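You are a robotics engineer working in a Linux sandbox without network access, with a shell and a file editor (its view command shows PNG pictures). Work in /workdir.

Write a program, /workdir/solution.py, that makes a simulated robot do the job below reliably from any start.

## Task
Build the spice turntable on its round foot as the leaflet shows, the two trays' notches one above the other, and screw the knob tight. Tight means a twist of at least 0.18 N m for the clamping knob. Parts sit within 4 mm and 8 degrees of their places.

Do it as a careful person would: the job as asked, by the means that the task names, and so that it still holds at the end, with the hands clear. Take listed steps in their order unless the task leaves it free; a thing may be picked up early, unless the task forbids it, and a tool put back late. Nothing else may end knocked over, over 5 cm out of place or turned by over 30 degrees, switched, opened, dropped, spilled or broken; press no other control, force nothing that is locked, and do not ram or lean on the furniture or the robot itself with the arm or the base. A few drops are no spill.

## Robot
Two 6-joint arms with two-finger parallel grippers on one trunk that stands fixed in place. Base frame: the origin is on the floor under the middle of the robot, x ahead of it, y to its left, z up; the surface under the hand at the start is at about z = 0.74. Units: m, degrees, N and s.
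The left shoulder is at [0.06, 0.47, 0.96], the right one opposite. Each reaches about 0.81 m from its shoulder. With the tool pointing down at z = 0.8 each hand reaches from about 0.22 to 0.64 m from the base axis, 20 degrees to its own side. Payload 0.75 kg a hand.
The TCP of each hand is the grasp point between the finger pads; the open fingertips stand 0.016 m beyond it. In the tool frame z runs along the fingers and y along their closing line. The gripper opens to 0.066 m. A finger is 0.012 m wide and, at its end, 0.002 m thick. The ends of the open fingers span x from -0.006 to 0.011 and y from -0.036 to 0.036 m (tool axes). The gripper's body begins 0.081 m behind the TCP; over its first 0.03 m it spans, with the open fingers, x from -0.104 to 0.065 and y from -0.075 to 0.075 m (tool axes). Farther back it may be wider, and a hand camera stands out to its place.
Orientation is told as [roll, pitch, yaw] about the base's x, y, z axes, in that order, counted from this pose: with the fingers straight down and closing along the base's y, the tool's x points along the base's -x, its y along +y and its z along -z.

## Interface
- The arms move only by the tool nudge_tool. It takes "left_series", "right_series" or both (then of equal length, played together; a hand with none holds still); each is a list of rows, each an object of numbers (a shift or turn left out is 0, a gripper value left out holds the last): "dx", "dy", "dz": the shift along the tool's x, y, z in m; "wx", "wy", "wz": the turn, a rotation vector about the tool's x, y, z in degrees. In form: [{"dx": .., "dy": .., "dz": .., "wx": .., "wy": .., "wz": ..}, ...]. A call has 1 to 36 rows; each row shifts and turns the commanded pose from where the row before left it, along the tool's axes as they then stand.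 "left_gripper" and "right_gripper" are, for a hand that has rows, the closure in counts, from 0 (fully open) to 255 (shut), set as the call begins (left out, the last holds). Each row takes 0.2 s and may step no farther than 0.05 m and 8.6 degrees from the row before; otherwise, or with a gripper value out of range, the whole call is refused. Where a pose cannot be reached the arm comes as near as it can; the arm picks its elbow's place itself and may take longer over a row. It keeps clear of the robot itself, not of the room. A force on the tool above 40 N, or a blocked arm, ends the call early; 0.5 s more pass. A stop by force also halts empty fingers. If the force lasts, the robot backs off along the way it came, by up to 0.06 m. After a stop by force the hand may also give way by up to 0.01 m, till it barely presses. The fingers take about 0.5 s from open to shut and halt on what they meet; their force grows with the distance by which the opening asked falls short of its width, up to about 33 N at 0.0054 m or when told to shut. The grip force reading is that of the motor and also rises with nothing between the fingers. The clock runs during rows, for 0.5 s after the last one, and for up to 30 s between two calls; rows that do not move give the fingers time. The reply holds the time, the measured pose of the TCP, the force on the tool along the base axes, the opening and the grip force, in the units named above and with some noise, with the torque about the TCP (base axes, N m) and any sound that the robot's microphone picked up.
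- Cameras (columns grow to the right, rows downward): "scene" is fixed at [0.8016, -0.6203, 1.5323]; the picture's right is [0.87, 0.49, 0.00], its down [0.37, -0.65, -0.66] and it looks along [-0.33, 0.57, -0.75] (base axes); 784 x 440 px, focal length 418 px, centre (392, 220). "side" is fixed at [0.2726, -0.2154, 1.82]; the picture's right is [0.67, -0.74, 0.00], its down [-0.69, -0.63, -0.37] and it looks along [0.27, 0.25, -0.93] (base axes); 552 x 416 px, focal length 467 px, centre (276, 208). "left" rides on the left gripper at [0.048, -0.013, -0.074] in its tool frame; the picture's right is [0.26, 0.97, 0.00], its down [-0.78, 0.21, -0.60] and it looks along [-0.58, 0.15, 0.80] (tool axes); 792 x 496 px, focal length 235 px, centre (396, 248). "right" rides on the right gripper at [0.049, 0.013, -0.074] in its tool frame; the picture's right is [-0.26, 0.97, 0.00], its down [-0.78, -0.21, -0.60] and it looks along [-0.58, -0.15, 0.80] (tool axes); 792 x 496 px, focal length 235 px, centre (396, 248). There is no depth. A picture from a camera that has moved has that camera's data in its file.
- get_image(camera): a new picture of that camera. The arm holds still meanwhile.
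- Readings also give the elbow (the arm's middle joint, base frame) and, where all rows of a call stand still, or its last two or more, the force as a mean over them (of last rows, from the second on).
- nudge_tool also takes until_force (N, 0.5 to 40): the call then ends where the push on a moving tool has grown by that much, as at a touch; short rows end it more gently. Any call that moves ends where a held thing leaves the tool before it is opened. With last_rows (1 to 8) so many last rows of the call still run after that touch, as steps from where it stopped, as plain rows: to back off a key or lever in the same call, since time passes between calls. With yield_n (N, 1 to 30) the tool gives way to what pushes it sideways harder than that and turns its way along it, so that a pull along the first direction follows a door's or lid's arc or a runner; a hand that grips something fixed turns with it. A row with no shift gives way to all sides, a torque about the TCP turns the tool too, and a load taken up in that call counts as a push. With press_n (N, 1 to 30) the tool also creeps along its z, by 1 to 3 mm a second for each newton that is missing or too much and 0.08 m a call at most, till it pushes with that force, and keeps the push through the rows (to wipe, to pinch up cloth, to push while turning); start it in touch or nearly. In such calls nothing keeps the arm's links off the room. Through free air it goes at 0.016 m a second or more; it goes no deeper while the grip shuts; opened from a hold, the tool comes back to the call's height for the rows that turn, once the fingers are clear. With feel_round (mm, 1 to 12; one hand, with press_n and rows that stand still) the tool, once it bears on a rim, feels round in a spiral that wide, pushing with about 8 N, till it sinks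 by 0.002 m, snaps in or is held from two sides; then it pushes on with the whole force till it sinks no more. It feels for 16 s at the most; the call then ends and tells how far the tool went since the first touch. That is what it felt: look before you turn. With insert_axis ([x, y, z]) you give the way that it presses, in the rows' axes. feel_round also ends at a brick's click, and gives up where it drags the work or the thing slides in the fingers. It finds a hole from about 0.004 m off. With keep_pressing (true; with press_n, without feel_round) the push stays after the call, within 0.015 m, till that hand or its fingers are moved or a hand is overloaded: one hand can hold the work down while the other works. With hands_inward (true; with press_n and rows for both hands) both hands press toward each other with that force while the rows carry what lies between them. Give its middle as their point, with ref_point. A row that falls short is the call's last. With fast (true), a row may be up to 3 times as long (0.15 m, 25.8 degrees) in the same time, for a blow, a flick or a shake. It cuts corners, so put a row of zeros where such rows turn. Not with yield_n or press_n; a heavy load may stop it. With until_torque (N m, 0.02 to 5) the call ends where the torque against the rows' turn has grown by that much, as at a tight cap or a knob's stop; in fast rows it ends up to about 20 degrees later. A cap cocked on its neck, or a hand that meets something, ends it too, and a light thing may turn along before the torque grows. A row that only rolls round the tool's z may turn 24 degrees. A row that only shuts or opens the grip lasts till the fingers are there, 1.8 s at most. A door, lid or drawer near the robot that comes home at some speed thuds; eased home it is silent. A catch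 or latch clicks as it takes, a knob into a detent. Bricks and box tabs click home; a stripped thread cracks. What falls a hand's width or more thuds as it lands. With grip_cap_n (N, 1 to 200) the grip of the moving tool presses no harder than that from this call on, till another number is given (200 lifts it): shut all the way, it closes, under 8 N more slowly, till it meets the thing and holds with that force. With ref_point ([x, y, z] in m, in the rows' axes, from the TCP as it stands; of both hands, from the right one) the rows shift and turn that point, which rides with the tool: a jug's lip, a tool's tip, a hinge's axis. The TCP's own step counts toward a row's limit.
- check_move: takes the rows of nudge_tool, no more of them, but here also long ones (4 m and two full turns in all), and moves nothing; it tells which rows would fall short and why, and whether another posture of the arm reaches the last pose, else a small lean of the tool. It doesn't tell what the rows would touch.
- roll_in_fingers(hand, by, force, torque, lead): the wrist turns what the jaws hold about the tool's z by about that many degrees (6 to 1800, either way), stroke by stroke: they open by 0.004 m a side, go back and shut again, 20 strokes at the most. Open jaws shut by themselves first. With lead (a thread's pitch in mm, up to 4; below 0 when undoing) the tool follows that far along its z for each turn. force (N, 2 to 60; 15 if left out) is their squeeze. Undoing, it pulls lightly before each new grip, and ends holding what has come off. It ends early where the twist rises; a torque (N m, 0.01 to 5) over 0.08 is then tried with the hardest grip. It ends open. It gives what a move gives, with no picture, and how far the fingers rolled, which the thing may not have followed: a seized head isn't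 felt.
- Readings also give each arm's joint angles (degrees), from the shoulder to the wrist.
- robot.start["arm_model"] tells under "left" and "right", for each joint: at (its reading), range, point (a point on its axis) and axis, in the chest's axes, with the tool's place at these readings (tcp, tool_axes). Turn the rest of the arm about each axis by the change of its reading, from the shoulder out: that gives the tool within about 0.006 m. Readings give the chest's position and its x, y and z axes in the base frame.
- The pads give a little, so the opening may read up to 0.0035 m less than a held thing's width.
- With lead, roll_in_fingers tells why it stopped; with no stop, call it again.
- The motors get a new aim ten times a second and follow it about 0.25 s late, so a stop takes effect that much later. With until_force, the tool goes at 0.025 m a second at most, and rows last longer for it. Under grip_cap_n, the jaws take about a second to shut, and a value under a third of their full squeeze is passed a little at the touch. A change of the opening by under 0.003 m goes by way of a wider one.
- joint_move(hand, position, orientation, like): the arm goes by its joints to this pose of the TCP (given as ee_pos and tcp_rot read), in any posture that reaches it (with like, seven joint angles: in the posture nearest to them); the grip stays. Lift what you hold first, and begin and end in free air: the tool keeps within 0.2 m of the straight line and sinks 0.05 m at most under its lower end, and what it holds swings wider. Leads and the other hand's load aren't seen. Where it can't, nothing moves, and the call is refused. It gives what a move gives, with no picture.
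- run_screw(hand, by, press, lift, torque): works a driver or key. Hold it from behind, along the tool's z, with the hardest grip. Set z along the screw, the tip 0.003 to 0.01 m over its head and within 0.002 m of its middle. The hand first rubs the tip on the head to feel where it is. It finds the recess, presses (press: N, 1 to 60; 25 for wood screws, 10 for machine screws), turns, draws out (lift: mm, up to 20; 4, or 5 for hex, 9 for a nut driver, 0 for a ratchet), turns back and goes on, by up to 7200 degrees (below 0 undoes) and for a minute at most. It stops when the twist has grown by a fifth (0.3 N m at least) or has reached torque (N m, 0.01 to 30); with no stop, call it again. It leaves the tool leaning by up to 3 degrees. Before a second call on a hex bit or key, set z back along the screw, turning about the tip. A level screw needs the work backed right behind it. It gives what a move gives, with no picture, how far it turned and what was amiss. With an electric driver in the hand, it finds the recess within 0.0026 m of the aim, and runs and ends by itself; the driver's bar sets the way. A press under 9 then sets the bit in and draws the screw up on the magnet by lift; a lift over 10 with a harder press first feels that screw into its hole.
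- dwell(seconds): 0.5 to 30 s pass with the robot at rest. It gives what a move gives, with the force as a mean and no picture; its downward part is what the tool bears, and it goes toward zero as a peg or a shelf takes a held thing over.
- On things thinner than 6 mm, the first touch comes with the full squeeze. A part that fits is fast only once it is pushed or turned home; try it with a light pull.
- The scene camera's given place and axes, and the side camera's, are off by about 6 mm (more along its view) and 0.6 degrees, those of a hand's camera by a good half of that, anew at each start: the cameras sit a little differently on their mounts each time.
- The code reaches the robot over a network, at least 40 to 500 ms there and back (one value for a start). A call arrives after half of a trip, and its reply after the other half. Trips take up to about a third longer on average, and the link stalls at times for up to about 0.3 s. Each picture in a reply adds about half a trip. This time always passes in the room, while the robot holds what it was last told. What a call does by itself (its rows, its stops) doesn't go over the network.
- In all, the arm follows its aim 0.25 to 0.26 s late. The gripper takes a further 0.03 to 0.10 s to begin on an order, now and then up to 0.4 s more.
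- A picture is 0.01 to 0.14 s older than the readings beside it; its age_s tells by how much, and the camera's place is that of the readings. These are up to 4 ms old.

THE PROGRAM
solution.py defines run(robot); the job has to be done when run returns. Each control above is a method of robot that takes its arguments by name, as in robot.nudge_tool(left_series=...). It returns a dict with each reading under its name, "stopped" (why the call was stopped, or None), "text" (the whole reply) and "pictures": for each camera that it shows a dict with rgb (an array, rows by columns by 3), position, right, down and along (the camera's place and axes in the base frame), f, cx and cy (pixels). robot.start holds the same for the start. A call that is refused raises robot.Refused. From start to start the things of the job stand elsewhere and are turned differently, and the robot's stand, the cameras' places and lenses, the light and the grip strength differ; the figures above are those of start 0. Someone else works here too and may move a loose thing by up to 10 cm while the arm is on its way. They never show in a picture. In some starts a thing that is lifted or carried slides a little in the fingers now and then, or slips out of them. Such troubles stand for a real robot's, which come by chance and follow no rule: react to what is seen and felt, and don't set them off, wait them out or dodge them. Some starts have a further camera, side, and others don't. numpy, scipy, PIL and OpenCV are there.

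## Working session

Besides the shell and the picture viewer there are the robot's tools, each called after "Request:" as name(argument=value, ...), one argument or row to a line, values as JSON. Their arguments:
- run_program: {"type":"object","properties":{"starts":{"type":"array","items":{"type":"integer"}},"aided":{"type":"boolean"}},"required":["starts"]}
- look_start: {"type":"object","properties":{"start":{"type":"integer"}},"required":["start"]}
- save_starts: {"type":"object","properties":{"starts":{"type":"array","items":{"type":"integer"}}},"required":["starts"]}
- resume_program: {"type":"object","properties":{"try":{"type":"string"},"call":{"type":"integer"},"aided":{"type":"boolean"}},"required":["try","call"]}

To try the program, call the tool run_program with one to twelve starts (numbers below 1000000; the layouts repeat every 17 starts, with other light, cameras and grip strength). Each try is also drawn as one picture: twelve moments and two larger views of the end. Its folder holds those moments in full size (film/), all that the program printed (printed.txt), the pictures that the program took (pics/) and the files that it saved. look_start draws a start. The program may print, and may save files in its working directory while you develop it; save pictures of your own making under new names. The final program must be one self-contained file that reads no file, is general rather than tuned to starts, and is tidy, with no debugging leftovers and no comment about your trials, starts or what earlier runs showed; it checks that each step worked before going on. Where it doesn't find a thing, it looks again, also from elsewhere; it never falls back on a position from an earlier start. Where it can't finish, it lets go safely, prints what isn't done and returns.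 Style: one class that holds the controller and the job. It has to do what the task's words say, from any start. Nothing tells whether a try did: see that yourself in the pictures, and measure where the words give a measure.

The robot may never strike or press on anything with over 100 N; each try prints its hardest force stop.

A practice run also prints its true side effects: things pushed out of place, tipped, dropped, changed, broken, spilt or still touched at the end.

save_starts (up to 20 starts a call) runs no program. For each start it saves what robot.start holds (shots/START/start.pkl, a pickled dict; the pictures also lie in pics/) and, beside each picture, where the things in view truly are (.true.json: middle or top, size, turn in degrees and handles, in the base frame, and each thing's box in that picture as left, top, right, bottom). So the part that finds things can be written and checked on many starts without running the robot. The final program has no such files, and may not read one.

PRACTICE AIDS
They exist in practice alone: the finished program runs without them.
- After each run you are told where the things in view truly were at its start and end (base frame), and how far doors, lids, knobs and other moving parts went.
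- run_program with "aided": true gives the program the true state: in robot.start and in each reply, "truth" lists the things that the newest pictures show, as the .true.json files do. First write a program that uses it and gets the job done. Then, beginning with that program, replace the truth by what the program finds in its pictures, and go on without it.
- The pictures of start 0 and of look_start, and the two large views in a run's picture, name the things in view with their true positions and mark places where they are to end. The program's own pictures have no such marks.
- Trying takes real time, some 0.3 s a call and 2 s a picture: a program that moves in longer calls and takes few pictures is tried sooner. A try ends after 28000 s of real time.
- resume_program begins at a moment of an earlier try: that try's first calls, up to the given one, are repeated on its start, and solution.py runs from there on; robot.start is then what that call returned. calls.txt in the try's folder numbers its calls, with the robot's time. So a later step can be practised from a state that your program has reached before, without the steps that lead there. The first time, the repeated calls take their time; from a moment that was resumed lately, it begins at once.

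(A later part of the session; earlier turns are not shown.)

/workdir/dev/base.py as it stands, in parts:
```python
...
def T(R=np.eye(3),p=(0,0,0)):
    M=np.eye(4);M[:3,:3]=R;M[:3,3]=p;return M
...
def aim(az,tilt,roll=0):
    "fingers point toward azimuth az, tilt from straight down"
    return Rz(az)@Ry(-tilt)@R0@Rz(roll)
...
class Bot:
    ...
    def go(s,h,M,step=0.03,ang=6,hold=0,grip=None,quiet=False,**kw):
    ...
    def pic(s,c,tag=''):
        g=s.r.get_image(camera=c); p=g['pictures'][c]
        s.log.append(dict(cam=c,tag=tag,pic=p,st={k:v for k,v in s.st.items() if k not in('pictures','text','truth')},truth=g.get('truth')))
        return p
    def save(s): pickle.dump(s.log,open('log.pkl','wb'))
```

Request:
run_program(
  starts=[0],
  aided=true,
)

```text
start 0: the program ran to its end; ended at 87 s after 74 calls; force stops 0; side effects: none; picture: runs/003_start0/film.png
truly, at the start (base frame, m): turntable foot middle [0.634, 0.018, 0.763], turned 6.0 degrees; ball bearing middle [0.418, 0.02, 0.748], turned 94.0 degrees; turntable pole middle [0.501, 0.046, 0.855], turned 167.0 degrees; tray support middle [0.645, 0.173, 0.753], turned -138.0 degrees; tray divider middle [0.453, 0.408, 0.771], turned 6.0 degrees; tray divider middle [0.447, 0.463, 0.771], turned 6.0 degrees; turntable tray middle [0.62, 0.4, 0.765], turned -84.0 degrees; spacer tube middle [0.539, 0.139, 0.77], turned -105.0 degrees; tray support middle [0.437, -0.204, 0.765], turned -176.0 degrees; tray divider middle [0.48, -0.285, 0.771], turned 0.0 degrees; tray divider middle [0.48, -0.34, 0.771], turned 0.0 degrees; turntable tray middle [0.645, -0.26, 0.765], turned -180.0 degrees; top collar middle [0.457, 0.152, 0.748], turned -17.0 degrees; clamping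 knob middle [0.52, -0.117, 0.764], turned -94.0 degrees; parts board middle [0.574, 0.36, 0.754], turned -84.0 degrees; parts board middle [0.595, -0.225, 0.764], turned -90.0 degrees
truly, at the end (base frame, m): turntable foot middle [0.634, 0.018, 0.763], turned 6.0 degrees; ball bearing middle [0.418, 0.02, 0.748], turned 94.0 degrees; turntable pole middle [0.501, 0.046, 0.855], turned 167.0 degrees; tray support middle [0.645, 0.173, 0.753], turned -138.0 degrees; tray divider middle [0.453, 0.408, 0.771], turned 6.0 degrees; tray divider middle [0.447, 0.463, 0.771], turned 6.0 degrees; turntable tray middle [0.62, 0.4, 0.765], turned -84.0 degrees; spacer tube middle [0.539, 0.139, 0.77], turned -105.0 degrees; tray support middle [0.437, -0.204, 0.765], turned -176.0 degrees; tray divider middle [0.48, -0.285, 0.771], turned 0.0 degrees; tray divider middle [0.48, -0.34, 0.771], turned 0.0 degrees; turntable tray middle [0.645, -0.26, 0.765], turned -180.0 degrees; top collar middle [0.457, 0.152, 0.748], turned -17.0 degrees; clamping knob middle [0.52, -0.117, 0.764], turned -94.0 degrees; parts board middle [0.574, 0.36, 0.754], turned -84.0 degrees
 -0. ] F [6.3, 2.4, 2.0] w 0.0659 None []
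54.3 right [ 0.636 -0.212  1.026] err [  1.6   1.3 -11.5] [ 0.05  1.4  -0.21] dq [-0.1  1.7 -1.3  0.5  0.9  0.1] F [1.7, 0.9, -0.5] w 0.0659 None []
55.2 right [ 0.636 -0.213  1.026] err [  1.4   2.2 -12. ] [-0.06  1.46 -0.26] dq [-0.   1.8 -1.5  0.5  1.1  0.2] F [6.2, 2.9, 1.9] w 0.0659 None []
56.2 right [ 0.636 -0.214  1.026] err [  0.8   2.9 -15. ] [-0.17  1.75 -0.06] dq [ 0.1  1.9 -1.   0.4  0.8  0.2] F [6.6, 3.5, 0.5] w 0.0659 None []
57.1 right [ 0.636 -0.215  1.026] err [  0.7   3.1 -15.3] [-0.17  1.75 -0.06] dq [ 0.1  1.9 -1.   0.5  0.8  0.2] F [4.9, 2.6, 0.1] w 0.0659 None []
58.1 right [ 0.636 -0.216  1.026] err [  0.8   3.6 -15.4] [-0.17  1.75 -0.06] dq [ 0.2  2.  -1.2  0.4  0.8  0.2] F [6.6, 3.2, 1.2] w 0.0659 None []
59.0 right [ 0.636 -0.217  1.026] err [  1.1   3.8 -15. ] [-0.17  1.75  0.04] dq [ 0.2  2.1 -1.4  0.5  0.9  0.2] F [4.7, 2.2, 0.8] w 0.0659 None []
60.0 right [ 0.636 -0.218  1.026] err [  1.3   4.2 -15.1] [-0.17  1.75 -0.06] dq [ 0.2  2.2 -1.6  0.4  1.1  0.2] F [6.4, 2.8, 1.7] w 0.0659 None []
61.0 right [ 0.636 -0.219  1.026] err [  0.6   4.2 -14.5] [-0.13  1.65 -0.06] dq [ 0.2  2.  -1.2  0.4  0.9  0.3] F [7.1, 2.8, 1.7] w 0.0659 None []
61.9 right [ 0.636 -0.22   1.026] err [ -0.    4.2 -14.1] [-0.13  1.65 -0.06] dq [ 0.3  1.8 -1.   0.4  0.9  0.3] F [5.2, 3.1, 1.9] w 0.0659 None []
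62.9 right [ 0.636 -0.221  1.026] err [  0.6   4.3 -14.2] [-0.13  1.65 -0.06] dq [ 0.2  1.8 -1.1  0.5  0.8  0.3] F [5.9, 3.8, 1.0] w 0.0659 None []
65.9 left [0.4  0.17 0.98] err [ 2.1 -3.1 -4.7] [ 0.72 -0.04  0.4 ] dq [ 0.4  1.1 -0.9 -0.6  0.2  0.9] F [3.2, -3.2, 0.4] w 0.0659 None []
68.8 right [ 0.36 -0.1   1.06] err [ 0.6  0.3 -3.9] [-0.36  0.48 -0.22] dq [-0.   0.5 -0.  -0.3 -0.   0.4] F [2.3, 2.8, 1.1] w 0.0659 None []
71.9 left [0.4  0.17 0.98] err [ 0.8 -2.  -6. ] [ 0.82  0.06 -0.4 ] dq [ 0.4  0.9 -0.4 -0.6 -0.  -0. ] F [2.1, -2.0, -0.2] w 0.0659 None []
74.0 right [0.37 0.02 1.06] err [-0.7 -4.7 -0.5] [-0.35 -0.27 -0.08] dq [-0.1 -0.8  1.1 -0.3 -0.1 -0.2] F [-2.2, -3.1, -1.2] w 0.0659 None []
78.1 left [0.4  0.19 0.98] err [ 1.1 -2.6 -5.2] [0.64 0.19 0.1 ] dq [ 0.3  1.1 -0.7 -0.5  0.1  0.5] F [3.3, -2.7, -0.1] w 0.0659 None []
82.6 left [0.4  0.19 0.98] err [ 0.1 -1.6 -5.6] [ 0.7  0.2 -0.7] dq [ 0.3  0.8 -0.2 -0.3 -0.  -0.4] F [1.3, -1.7, -0.4] w 0.0659 None []
86.2 left [0.4  0.19 0.98] err [ 0.2 -1.6 -5.2] [ 0.64  0.19 -0.6 ] dq [ 0.3  0.8 -0.2 -0.3 -0.  -0.3] F [1.8, -2.0, -0.8] w 0.0659 None []
```

```bash
cd /workdir; cut -c1-150 runs/003_start0/printed.txt | head -40; python3 -c "
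import cv2,numpy as np,pickle
L=pickle.load(open('runs/003_start0/log.pkl','rb'))
ims=[l['pic']['rgb'][::-1,::-1,::-1] for l in L]
def m(ix,n): cv2.imwrite(n,np.vstack([np.hstack([ims[i] for i in ix[k:k+2]]) for k in range(0,len(ix),2)]))
m([2,4,5,9,11,12],'v/a.png');m([14,15,16,17,18,13],'v/b.png')"
```

```text
2.8 left [0.721 0.229 1.03 ] err [-4.1 -1.  -3.8] [0.24 0.87 0.22] dq [ 0.3 -0.5  1.2 -0.5  0.3  0.7] F [-6.0, 1.7, -0.8] w 0.0659 None []
4.3 left [0.756 0.217 1.   ] err [-3.4 -1.8 -2.1] [0.1  1.03 0.07] dq [ 0.3 -0.4  0.6 -0.4  0.8  0.7] F [-4.6, 0.9, 0.7] w 0.0659 None []
6.0 left [0.759 0.216 0.92 ] err [-1.3 -2.4 -3.2] [ 0.13  0.7  -0.16] dq [ 0.2  0.5 -0.6  0.1  0.9  0. ] F [-6.9, 2.0, -0.2] w 0.0659 None []
7.8 left [0.746 0.199 0.86 ] err [2.3 1.3 4.7] [ 0.2  -0.39  0.28] dq [-0.1  0.  -0.8 -0.7  0.5  0.5] F [-1.6, 1.2, 1.6] w 0.0659 None []
9.7 left [0.726 0.173 0.97 ] err [  2.1   0.2 -21.8] [ 0.98  2.06 -0.09] dq [-0.1  2.8 -2.6  1.5  1.7 -1.8] F [0.7, 0.1, -0.5] w 0.0659 None []
11.7 left [0.725 0.17  0.88 ] err [1.7 0.4 5.7] [ 0.19 -0.03  0.13] dq [ 0.   0.1 -1.4  0.6  1.2 -0.9] F [0.1, 0.3, 1.5] w 0.0659 None []
14.3 left [0.668 0.298 1.03 ] err [  0.6  -1.  -15.3] [0.56 1.82 0.25] dq [ 0.2  1.8 -0.9 -0.4  1.1  0.5] F [-0.2, 0.1, -1.5] w 0.0659 None []
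17.8 right [ 0.659 -0.191  1.05 ] err [-1.6  0.9 -2.2] [ 0.02  0.89 -0.28] dq [ 0.1  0.4 -0.7  0.1  1.1  0.5] F [-5.0, -2.7, -1.7] w 0.0659 None []
19.8 right [ 0.709 -0.118  1.   ] err [-2.6 -1.7 -2. ] [ 0.13  1.   -0.02] dq [-0.1 -0.6  1.1  1.1  0.3 -0.7] F [-3.9, -3.0, -0.3] w 0.0659 None []
21.5 right [ 0.711 -0.115  0.92 ] err [ 1.2 -1.4 -0.2] [-0.16  0.79 -0.24] dq [-0.2  0.8 -1.9  1.3  1.9 -1.1] F [-5.8, -3.6, 0.3] w 0.0659 None []
23.3 right [ 0.705 -0.117  0.86 ] err [ 2.7 -0.6 -0.6] [ 0.31  1.06 -0.64] dq [-0.2  1.3 -3.   1.5  2.4 -0.7] F [-5.7, -3.5, 0.7] w 0.0659 None []
25.2 right [ 0.672 -0.09   0.97 ] err [  0.6  -1.3 -25.3] [-1.08  2.24  0.21] dq [-0.3  2.  -0.4  1.6  0.3 -1.4] F [0.9, 0.1, -1.5] w 0.0659 None []
27.2 right [ 0.67  -0.085  0.88 ] err [ 1.7 -1.5 -2.6] [-0.1   0.59 -0.2 ] dq [-0.3  0.8 -1.4  1.3  0.8 -1.4] F [-2.0, -2.6, 0.4] w 0.0659 None []
29.7 right [ 0.636 -0.211  1.03 ] err [  1.8  -0.3 -22.3] [-0.18  2.06 -0.51] dq [-0.2  1.7  0.5  0.5 -0.2  0.4] F [0.3, 0.1, -1.6] w 0.0659 None []
31.1 right [ 0.636 -0.211  1.03 ] err [  1.4   0.  -21.6] [-0.09  2.09 -0.46] dq [-0.2  1.7  0.4  0.6 -0.1  0.4] F [0.3, 0.1, -1.7] w 0.0659 None []
32.1 right [ 0.636 -0.211  1.03 ] err [  1.3   0.  -18.6] [-0.14  1.97 -0.41] dq [-0.2  1.7  0.   0.6  0.3  0.3] F [-1.0, 0.4, -1.4] w 0.0659 None []
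33.1 right [ 0.636 -0.211  1.03 ] err [  1.2   0.2 -17.2] [-0.11  1.87 -0.41] dq [-0.2  1.7 -0.3  0.6  0.4  0.2] F [0.0, -0.3, -1.2] w 0.0659 None []
34.1 right [ 0.636 -0.211  1.03 ] err [  1.2   0.2 -16.8] [-0.11  1.87 -0.41] dq [-0.2  1.6 -0.3  0.6  0.5  0.2] F [0.2, 0.3, -1.2] w 0.0659 None []
35.0 right [ 0.636 -0.211  1.031] err [  1.3   0.1 -17.7] [-0.08  1.78 -0.31] dq [-0.2  1.5  0.   0.6  0.2  0.1] F [2.1, 2.1, -0.7] w 0.0659 None []
35.9 right [ 0.636 -0.211  1.032] err [  0.4  -0.3 -18.6] [-0.26  2.03 -0.36] dq [-0.2  1.5  0.3  0.6  0.2  0.2] F [0.1, -0.3, -2.0] w 0.0659 None []
37.0 right [ 0.636 -0.211  1.033] err [  0.4  -0.4 -15. ] [-0.11  1.87 -0.31] dq [-0.2  1.3 -0.2  0.6  0.5  0.2] F [-1.4, -1.0, -0.3] w 0.0659 None []
38.0 right [ 0.636 -0.211  1.034] err [  0.5  -0.3 -15.6] [-0.08  1.78 -0.31] dq [-0.2  1.2  0.2  0.6  0.3  0.2] F [3.6, 2.0, 1.4] w 0.0659 None []
39.0 right [ 0.636 -0.211  1.035] err [  0.1  -0.5 -16.5] [-0.2   1.84 -0.36] dq [-0.2  1.2  0.5  0.5  0.1  0.2] F [0.0, 0.2, -0.9] w 0.0659 None []
40.0 right [ 0.636 -0.211  1.036] err [  0.3  -0.5 -13.5] [-0.05  1.68 -0.31] dq [-0.2  1.1  0.1  0.5  0.4  0.2] F [-2.0, -1.3, -0.7] w 0.0659 None []
40.9 right [ 0.636 -0.211  1.037] err [  0.1  -0.6 -11.1] [ 0.02  1.49 -0.31] dq [-0.2  1.  -0.1  0.5  0.5  0.2] F [-2.2, -1.7, -2.1] w 0.0659 None []
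41.9 right [ 0.636 -0.211  1.038] err [  0.1  -0.6 -11.8] [ 0.02  1.49 -0.31] dq [-0.2  0.9  0.2  0.5  0.3  0.1] F [1.6, 0.4, 0.0] w 0.0659 None []
42.8 right [ 0.636 -0.211  1.037] err [ -0.   -0.6 -10.6] [ 0.02  1.49 -0.31] dq [-0.2  0.9 -0.2  0.5  0.6  0.1] F [-3.2, -0.8, -1.8] w 0.0659 None []
43.8 right [ 0.636 -0.211  1.036] err [-0.2 -0.6 -9.6] [ 0.02  1.49 -0.31] dq [-0.2  1.  -0.5  0.5  0.9  0.1] F [0.6, -0.2, -1.1] w 0.0659 None []
44.8 right [ 0.636 -0.211  1.035] err [ 1.1 -0.1 -9.8] [ 0.09  1.31 -0.31] dq [-0.2  1.2 -0.5  0.5  0.5  0.1] F [4.9, 1.8, 1.5] w 0.0659 None []
45.7 right [ 0.636 -0.211  1.034] err [  1.    0.  -11.5] [ 0.05  1.4  -0.31] dq [-0.2  1.2 -0.4  0.6  0.5  0.1] F [4.6, 3.0, 1.5] w 0.0659 None []
46.6 right [ 0.636 -0.211  1.033] err [  1.3   0.1 -10.4] [ 0.09  1.31 -0.31] dq [-0.2  1.2 -0.7  0.6  0.6  0.1] F [4.2, 1.5, 1.5] w 0.0659 None []
47.6 right [ 0.636 -0.211  1.032] err [  0.9  -0.1 -12.9] [-0.01  1.59 -0.21] dq [-0.2  1.3 -0.4  0.6  0.5  0.1] F [5.1, 2.6, 1.8] w 0.0659 None []
48.5 right [ 0.636 -0.211  1.031] err [  0.9   0.  -11.9] [ 0.02  1.49 -0.21] dq [-0.2  1.3 -0.6  0.6  0.7  0. ] F [3.9, 1.8, 1.2] w 0.0659 None []
49.5 right [ 0.636 -0.211  1.03 ] err [  1.4   0.3 -11.7] [ 0.05  1.4  -0.21] dq [-0.2  1.4 -0.7  0.6  0.6  0. ] F [5.3, 2.8, 1.3] w 0.0659 None []
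50.5 right [ 0.636 -0.211  1.029] err [  1.6   0.4 -10.8] [ 0.09  1.31 -0.21] dq [-0.2  1.5 -0.9  0.6  0.7  0. ] F [4.7, 2.7, 1.9] w 0.0659 None []
51.4 right [ 0.636 -0.211  1.028] err [ 1.6  0.4 -9.8] [ 0.09  1.31 -0.21] dq [-0.2  1.5 -1.2  0.6  1.   0. ] F [4.1, 2.2, 1.3] w 0.0659 None []
52.3 right [ 0.636 -0.211  1.027] err [ 1.9  0.5 -8.6] [ 0.12  1.21 -0.2 ] dq [-0.2  1.6 -1.5  0.6  1.  -0. ] F [4.0, 3.1, 1.6] w 0.0659 None []
53.3 right [ 0.636 -0.211  1.026] err [  1.7   0.3 -11.5] [ 0.05  1.4  -0.21] dq [-0.2  1.6 -1.1  0.6  0.8 -0. ] F [6.3, 2.4, 2.0] w 0.0659 None []
54.3 right [ 0.636 -0.212  1.026] err [  1.6   1.3 -11.5] [ 0.05  1.4  -0.21] dq [-0.1  1.7 -1.3  0.5  0.9  0.1] F [1.7, 0.9, -0.5] w 0.0659 None []
55.2 right [ 0.636 -0.213  1.026] err [  1.4   2.2 -12. ] [-0.06  1.46 -0.26] dq [-0.   1.8 -1.5  0.5  1.1  0.2] F [6.2, 2.9, 1.9] w 0.0659 None []
```

View /workdir/v/a.png

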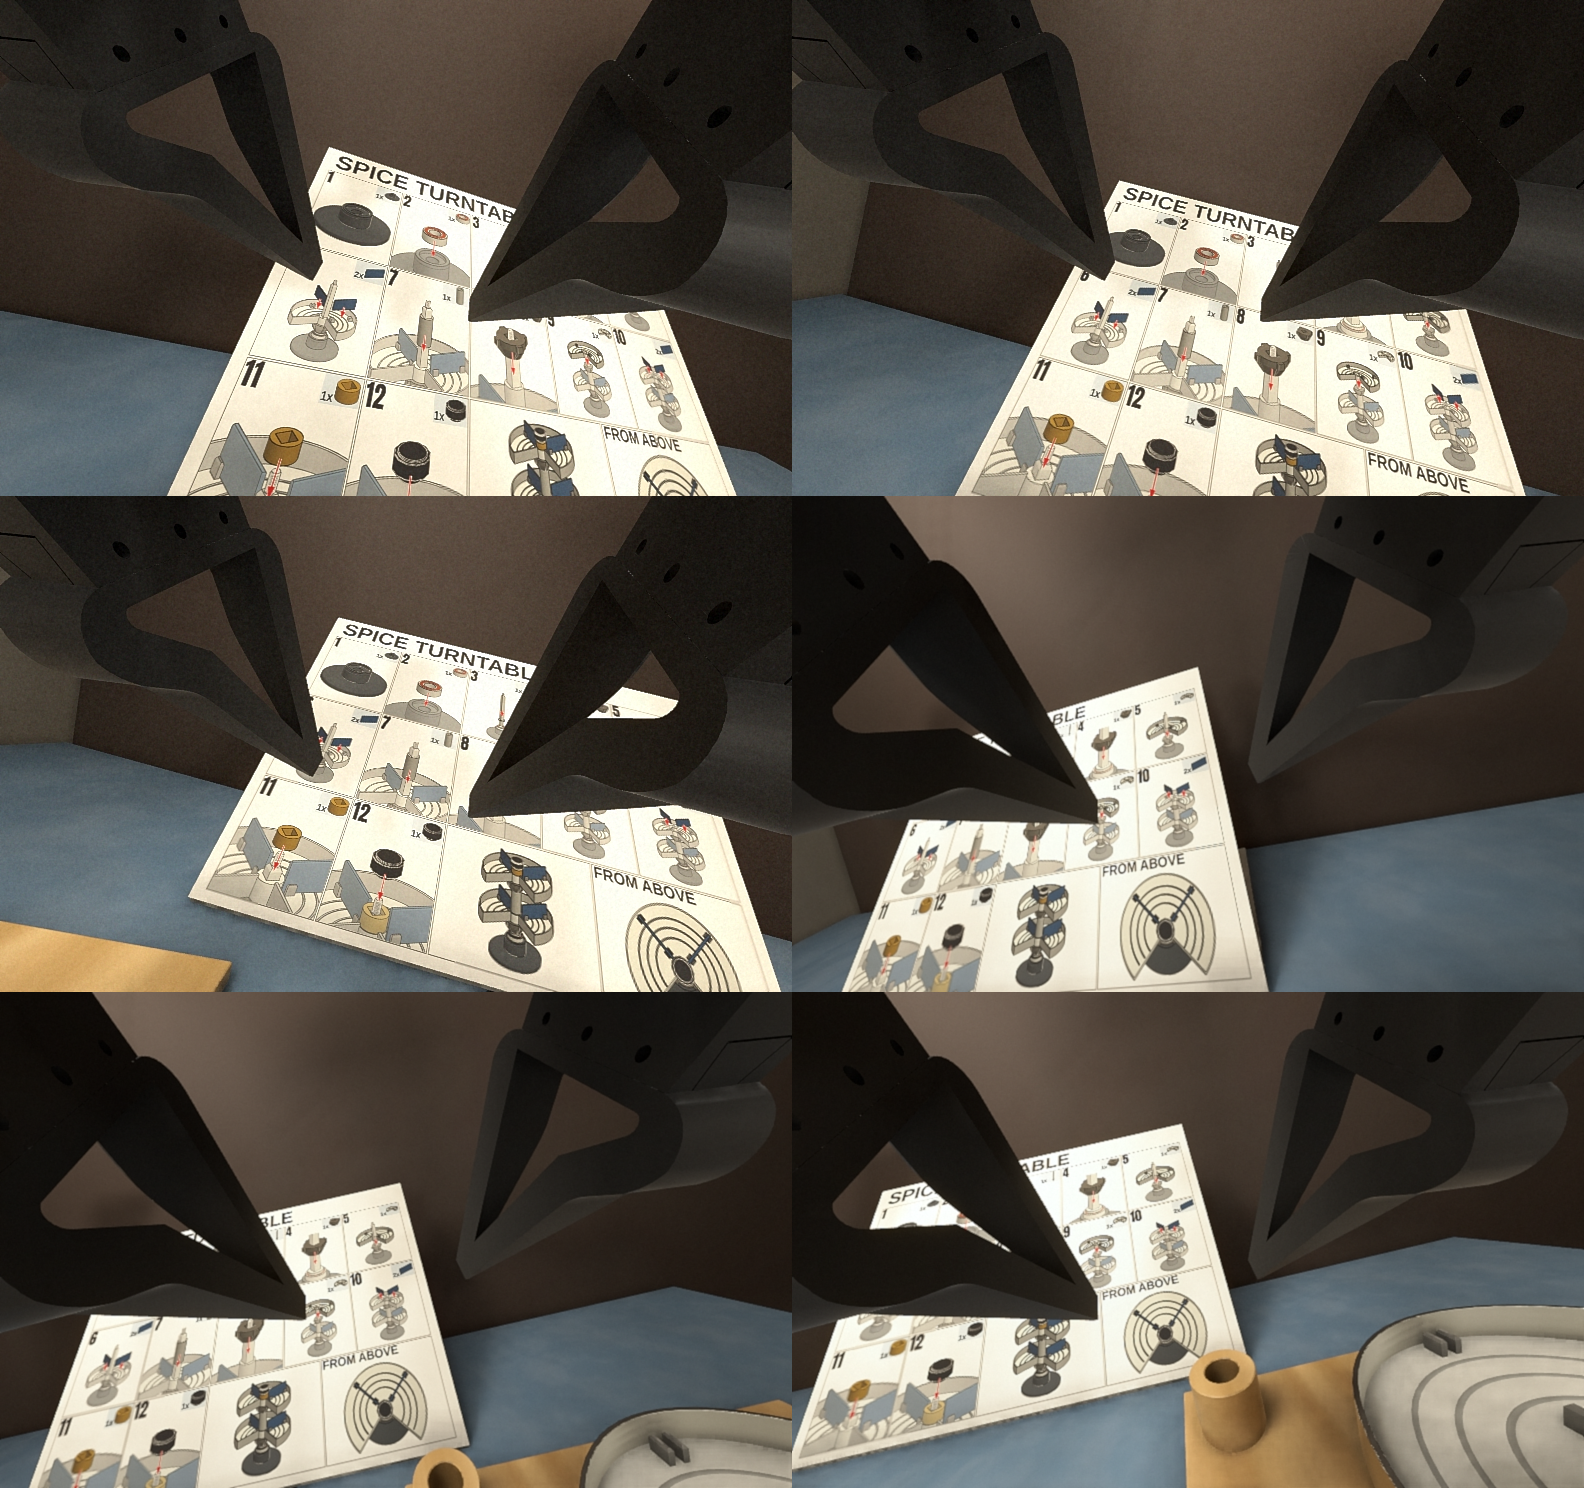

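View /workdir/v/b.png

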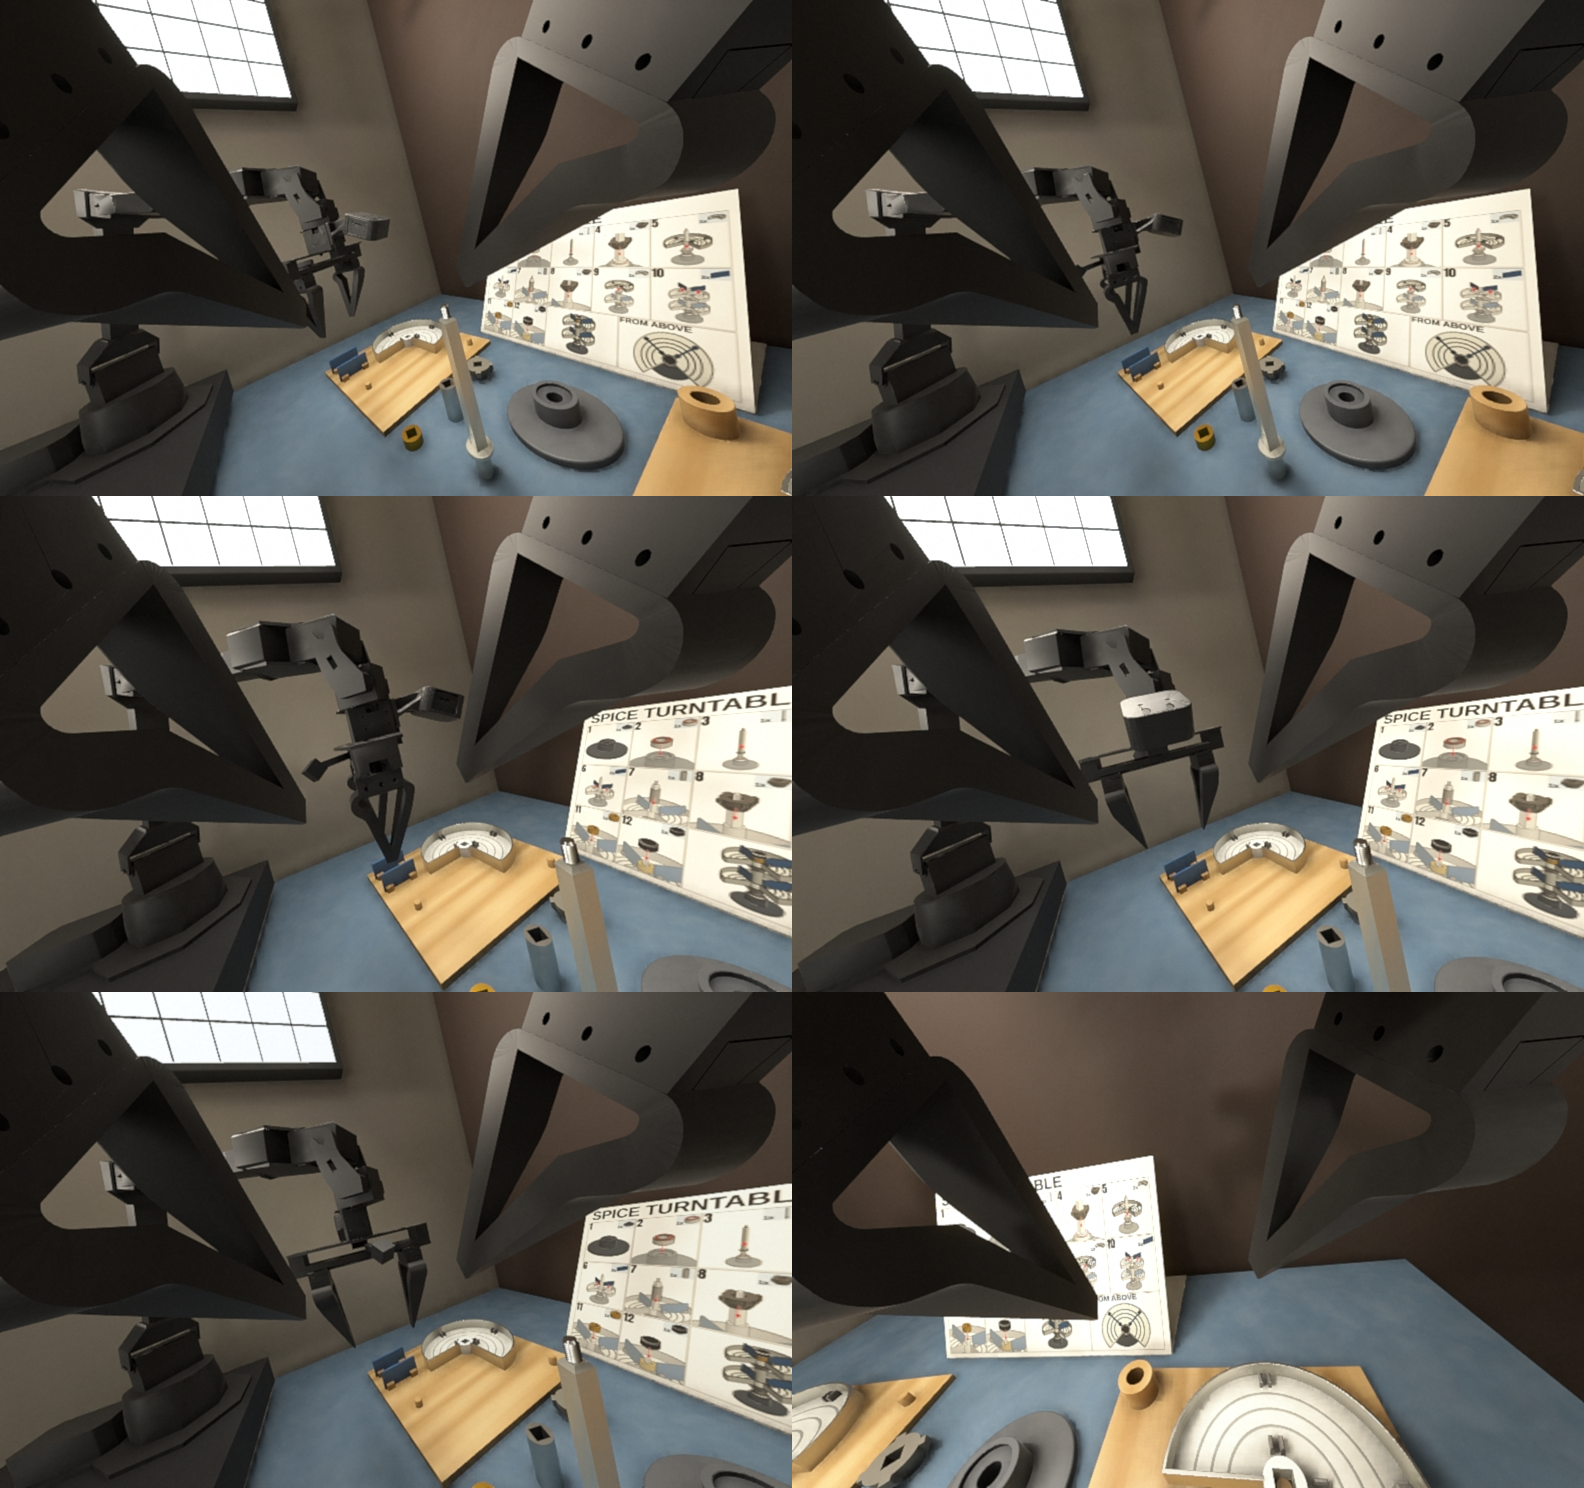

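```bash
cd /workdir; cat > solution.py <<'E'
import sys;sys.path.insert(0,'/workdir/dev')
from base import *
def view(tgt,az,tilt,d,x=0.005,roll=0):
    R=aim(az,tilt,roll); return T(R,np.array(tgt)-R@[x,0,d])
def run(robot):
    b=Bot(robot); h='left'
    def v(tag,*a,**k):
        if b.go(h,view(*a,**k),hold=2): b.pic(h,tag)
    tray=(0.62,0.4,0.765)
    v('tray',tray,-5,0,.12,-.02); v('tray',tray,-5,0,.05,-.02); v('hub',tray,-40,35,.045); v('hub',tray,-30,60,.07,.02)
    v('slot',(.70,.41,.765),-5,30,.045); v('slot',(.61,.485,.765),10,30,.045);v('slot',(.61,.485,.765),60,20,.05)
    v('div',(.45,.435,.78),0,0,.08); v('div',(.453,.408,.77),70,30,.07); v('div',(.453,.408,.77),0,40,.08,.02)
    v('board',(.55,.33,.75),-10,0,.2)
    v('sup',(.645,.173,.76),-25,30,.05); v('sup',(.645,.173,.755),-25,60,.06,.02); v('foot',(.634,.018,.77),-45,55,.07,.02)
    v('foot',(.634,.018,.77),-50,50,.10,.0)
    v('tube',(.539,.139,.79),-35,20,.05); v('tube',(.539,.139,.77),-35,55,.06,.015)
    v('collar',(.457,.152,.756),-40,20,.10);v('collar',(.457,.152,.756),-40,20,.035); v('collar',(.457,.152,.75),-40,55,.05,.015)
    v('pole',(.501,.046,.775),-55,50,.06,.01); v('bearing',(.418,.02,.75),-55,50,.05,.01); v('bearing',(.418,.02,.756),-70,25,.035)
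    v('pole',(.501,.046,.87),-50,50,.12,.0); v('poletop',(.501,.046,.96),-45,60,.05,.0); v('poletop',(.501,.046,.97),-45,20,.045,.0)
    v('x',(.45,.3,.97),-45,20,.045,.0)
    h='right'
    v('knob',(.52,-.117,.776),35,15,.15);v('knob',(.52,-.117,.776),35,15,.04); v('knob',(.52,-.117,.765),35,45,.055,.015)
    v('sup',(.437,-.204,.778),35,0,.08);v('sup',(.437,-.204,.778),35,-15,.04)
    b.save()
E
```

```text
(no output)
```

Request:
run_program(
  starts=[0],
  aided=true,
)

```text
start 0: the program ran to its end; ended at 88 s after 64 calls; force stops 0; side effects: none; picture: runs/004_start0/film.png
truly, at the start (base frame, m): turntable foot middle [0.634, 0.018, 0.763], turned 6.0 degrees; ball bearing middle [0.418, 0.02, 0.748], turned 94.0 degrees; turntable pole middle [0.501, 0.046, 0.855], turned 167.0 degrees; tray support middle [0.645, 0.173, 0.753], turned -138.0 degrees; tray divider middle [0.453, 0.408, 0.771], turned 6.0 degrees; tray divider middle [0.447, 0.463, 0.771], turned 6.0 degrees; turntable tray middle [0.62, 0.4, 0.765], turned -84.0 degrees; spacer tube middle [0.539, 0.139, 0.77], turned -105.0 degrees; tray support middle [0.437, -0.204, 0.765], turned -176.0 degrees; tray divider middle [0.48, -0.285, 0.771], turned 0.0 degrees; tray divider middle [0.48, -0.34, 0.771], turned 0.0 degrees; turntable tray middle [0.645, -0.26, 0.765], turned -180.0 degrees; top collar middle [0.457, 0.152, 0.748], turned -17.0 degrees; clamping knob middle [0.52, -0.117, 0.764], turned -94.0 degrees; parts board middle [0.574, 0.36, 0.754], turned -84.0 degrees; parts board middle [0.595, -0.225, 0.764], turned -90.0 degrees
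truly, at the end (base frame, m): turntable foot middle [0.634, 0.018, 0.763], turned 6.0 degrees; ball bearing middle [0.417, 0.02, 0.748], turned 94.0 degrees; turntable pole middle [0.363, 0.005, 0.76], turned -87.0 degrees; tray support middle [0.596, 0.145, 0.753], turned -137.0 degrees; tray divider middle [0.453, 0.408, 0.771], turned 6.0 degrees; tray divider middle [0.447, 0.463, 0.771], turned 6.0 degrees; turntable tray middle [0.62, 0.4, 0.765], turned -84.0 degrees; spacer tube middle [0.539, 0.139, 0.77], turned -105.0 degrees; tray support middle [0.437, -0.204, 0.765], turned -176.0 degrees; tray divider middle [0.48, -0.285, 0.771], turned 0.0 degrees; tray divider middle [0.48, -0.34, 0.771], turned 0.0 degrees; turntable tray middle [0.645, -0.26, 0.765], turned -180.0 degrees; top collar middle [0.457, 0.152, 0.748], turned -17.0 degrees; clamping knob middle [0.52, -0.117, 0.764], turned -94.0 degrees; parts board middle [0.595, -0.225, 0.764], turned -90.0 degrees; parts board middle [0.574, 0.36, 0.754], turned -84.0 degrees
0.53  0.23] dq [ -1.6   3.1 -15.9   2.8  24.4  -2.3] F [0.1, -0.2, 1.0] w 0.0659 None []
57.5 left [0.432 0.173 0.791] err [11.8 -7.6 27.9] [ 9.31 15.48 -0.62] dq [  -1.2   -6.8  -12.2 -119.6  -29.   120.4] F [2.9, -1.5, -2.1] w 0.0659 None ["left hand out of reach, approached as far as the arm can: row 6 (row 6: the arm can't take that pose from this posture; short by 0.003 m and 5.0 degrees)"]
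60.0 left [0.478 0.078 0.821] err [16.3 -3.   6.2] [ 9.18 15.04 -0.26] dq [ -1.7   3.4 -17.5 -84.6  15.4  88.6] F [-3.5, 2.5, -0.1] w 0.0659 None []
62.3 left [0.4   0.046 0.79 ] err [11.6 -0.3 10.6] [ 9.92 15.42 -0.38] dq [  -3.    -0.3  -13.7 -132.6    1.5  135.1] F [1.9, -2.4, -1.6] w 0.0659 None []
64.9 left [0.414 0.03  0.79 ] err [ 7.6 -2.2 14.6] [ 9.38 14.78 -0.25] dq [ -2.1   9.1 -23.8  -1.8  31.4   6.6] F [-3.7, 2.2, -0.2] w 0.0659 None []
67.8 left [0.442 0.116 0.947] err [ 51.  -28.2   2.7] [ 9.91 15.58 -0.69] dq [ -2.3  14.8 -32.  -32.6  33.6  35.5] F [3.8, -2.0, 0.1] w 0.0659 None []
69.9 left [0.47  0.077 0.985] err [ 58.2 -29.9  -2.5] [ 9.45 15.35 -0.21] dq [ -3.1  15.3 -33.9 -74.4  35.4  76.7] F [-4.1, 3.0, 0.1] w 0.0659 None []
71.9 left [0.49  0.057 1.012] err [ 51.3 -21.2 -21.1] [-6.19 -0.3   0.66] dq [ -3.3  17.2 -26.9   5.1   5.4  -1.5] F [-2.4, 4.4, -0.3] w 0.0659 None ['left hand out of reach, approached as far as the arm can: row 4 (row 4: the arm is stretched; short by 0.006 m and 5.0 degrees)']
75.3 left [0.439 0.311 1.012] err [ 45.6 -23.3 -56.5] [-6.65  0.4   0.72] dq [-1.7 11.3 -2.2  9.6 -9.7 -6.6] F [3.1, -1.2, -0.2] w 0.0659 None []
78.2 right [ 0.492 -0.136  0.922] err [-3.7 -0.   1.5] [-0.13  0.52 -0.15] dq [ 0.2 -0.3  0.2  0.2  0.7  0.3] F [-3.4, -2.3, 0.5] w 0.0659 None []
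80.6 right [ 0.515 -0.12   0.816] err [-5.3 -0.3  0.5] [-0.13  0.52  0.05] dq [ 0.2 -0.6  0.9  0.2  0.2  0. ] F [-4.6, -3.3, 1.7] w 0.0659 None []
83.3 right [ 0.497 -0.133  0.814] err [ 2.1  0.4 -7.9] [-2.06  3.2   0.04] dq [ -0.2   1.4  -3.   99.1  -1.4 -99.2] F [2.7, 1.8, -2.3] w 0.0659 None []
85.0 right [ 0.441 -0.201  0.858] err [ 56.8  67.2 -51.5] [ 23.44 -33.39  -0.31] dq [  3.1   4.6  15.5 -41.4 -59.9  44. ] F [2.0, 0.8, -2.3] w 0.0659 None ["right hand out of reach, approached as far as the arm can: row 1 (row 1: the arm can't take that pose from this posture; short by 0.01 m and 5.0 degrees)"]
87.3 right [ 0.449 -0.195  0.815] err [ 73.6  84.8 -23. ] [ 24.17 -33.62   0.33] dq [  2.9  -1.9  11.8  -1.7 -51.3   3.7] F [-2.9, -2.1, -0.2] w 0.0659 None []
```

```bash
cd /workdir; cut -c1-330 runs/004_start0/printed.txt | head -20; cat > dev/mont.py <<'E'
import cv2,numpy as np,pickle,sys
def mont(ims,n,cols=2):
    ims=list(ims)
    while len(ims)%cols: ims.append(np.zeros_like(ims[0]))
    cv2.imwrite(n,np.vstack([np.hstack(ims[k:k+cols]) for k in range(0,len(ims),cols)]))
E
python3 -c "
import sys;sys.path.insert(0,'dev')
from mont import *
L=pickle.load(open('runs/004_start0/log.pkl','rb'))
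ims=[l['pic']['rgb'][::-1,::-1,::-1].copy() for l in L]
for i,m in enumerate(ims): cv2.putText(m,str(i)+L[i]['tag'],(10,30),0,1,(0,255,255),2)
mont(ims[0:6],'v/a.png');mont(ims[6:12],'v/b.png');mont([cv2.resize(i,None,fx=.5,fy=.5,interpolation=cv2.INTER_AREA) for i in ims[12:]],'v/c.png',4)"
```

```text
2.5 left [0.6   0.402 0.885] err [-0.9 -1.9  2.1] [-0.07  0.41  0.1 ] dq [ 0.2  0.1 -0.6  0.1  1.   0.2] F [-5.6, 0.4, 0.1] w 0.0659 None []
4.7 left [0.6   0.402 0.815] err [ 1.4 -2.   6.7] [-0.13 -0.29  0.1 ] dq [ 0.1 -0.3 -0.8  0.1  0.9  0.1] F [1.4, -0.1, 1.6] w 0.0659 None []
8.0 left [0.603 0.414 0.805] err [-1.  -2.4 -6.4] [-0.5   0.68  0.03] dq [ 0.1  0.9 -0.3  0.5  0.2 -0.2] F [3.7, 1.2, -2.1] w 0.0659 None []
10.5 left [0.576 0.425 0.817] err [ 1.2 -3.5 -2.6] [-0.51  0.52 -0.41] dq [ 0.3  0.6 -0.7 -0.8  0.   1.2] F [2.4, -1.0, -1.2] w 0.0659 None []
13.6 left [0.682 0.412 0.806] err [-0.1  1.1  1.9] [-0.41  0.34  0.15] dq [-0.2 -0.2 -0.2  0.9  0.6 -0.7] F [-4.7, 1.2, 0.3] w 0.0659 None []
15.9 left [0.592 0.482 0.806] err [-1.5 -3.2 -7. ] [-0.14  0.79 -0.4 ] dq [ 0.3  0.8 -0.2  0.7  0.1 -0.8] F [3.7, 0.0, -2.3] w 0.0659 None []
19.3 left [0.604 0.474 0.814] err [-1.   1.3  1.2] [-0.21  0.23 -0.17] dq [-0.2 -0.3  0.1  0.5  0.2 -0.8] F [-4.6, 0.7, 0.4] w 0.0659 None []
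23.1 left [0.455 0.435 0.86 ] err [ 1.3 -1.5 -3. ] [-0.1  0.4  0.2] dq [ 0.1  0.8 -0.5  0.1  0.2  0.2] F [2.9, -1.0, -1.3] w 0.0659 None []
27.2 left [0.443 0.379 0.833] err [-0.7  1.4  2.1] [-0.22 -0.01 -0.25] dq [-0.2 -0.6  0.3  0.2 -0.3 -0.6] F [-1.8, 2.6, 1.2] w 0.0659 None []
31.1 left [0.417 0.408 0.844] err [ 2.5 -2.2  0.6] [ 0.   0.  -0.6] dq [ 0.1  0.2 -0.5  0.4 -0.4 -0.8] F [2.6, -1.0, -0.9] w 0.0659 None []
34.5 left [0.555 0.329 0.95 ] err [-0.8  4.1  1.3] [0.12 0.08 0.5 ] dq [-0.4 -0.4  0.5 -0.1  0.1  0. ] F [-5.4, 1.8, -0.8] w 0.0659 None []
37.7 left [0.626 0.182 0.806] err [-0.8  1.3 -1.2] [0.34 0.73 0.4 ] dq [-0.   0.2 -0.5 -0.1  1.   0.3] F [-4.3, 3.1, 0.9] w 0.0659 None []
39.8 left [0.607 0.191 0.802] err [  8.5  -1.4 -10.6] [ 6.15 12.47 -0.18] dq [  -0.4    1.1  -10.1  135.7  -18.  -136.4] F [2.3, -1.5, -2.6] w 0.0659 None ["left hand out of reach, approached as far as the arm can: row 4 (row 4: the arm can't take that pose from this posture; short by 0.004 m and 5.0 degrees)"]
42.6 left [0.602 0.05  0.827] err [11.3 -1.2 -9.1] [ 5.94 11.27 -0.06] dq [ -1.    5.8 -16.7 -49.6  19.6  52.1] F [-4.6, 3.6, 0.4] w 0.0659 None []
44.6 left [0.585 0.077 0.834] err [  9.8  -4.7 -20. ] [ 6.27 12.12 -0.38] dq [ -0.5   7.9 -18.  -32.2  19.5  35.5] F [4.5, -3.2, -2.1] w 0.0659 None []
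47.3 left [0.529 0.146 0.839] err [13.9 -2.  -2.5] [ 6.32 12.53  0.04] dq [ -1.3  12.4 -25.1   2.   26.8  -1.4] F [-0.2, -0.1, -1.3] w 0.0659 None []
50.2 left [0.506 0.162 0.817] err [12.8 -3.7  9.8] [ 6.1  12.17  0.15] dq [  -1.1   -1.3  -10.8 -150.8  -16.5  151.5] F [2.4, -0.9, -1.0] w 0.0659 None []
52.9 left [0.434 0.171 0.852] err [20.1 -7.6 34.2] [ 5.56 11.11 -0.1 ] dq [ -1.8   6.2 -20.2   2.7  26.4  -2.4] F [-2.3, 3.2, 0.4] w 0.0659 None []
55.0 left [0.451 0.157 0.791] err [12.6 -3.3 32.4] [ 5.3  10.53  0.23] dq [ -1.6   3.1 -15.9   2.8  24.4  -2.3] F [0.1, -0.2, 1.0] w 0.0659 None []
57.5 left [0.432 0.173 0.791] err [11.8 -7.6 27.9] [ 9.31 15.48 -0.62] dq [  -1.2   -6.8  -12.2 -119.6  -29.   120.4] F [2.9, -1.5, -2.1] w 0.0659 None ["left hand out of reach, approached as far as the arm can: row 6 (row 6: the arm can't take that pose from this posture; short by 0.003 m and 5.0 degrees)"]
```

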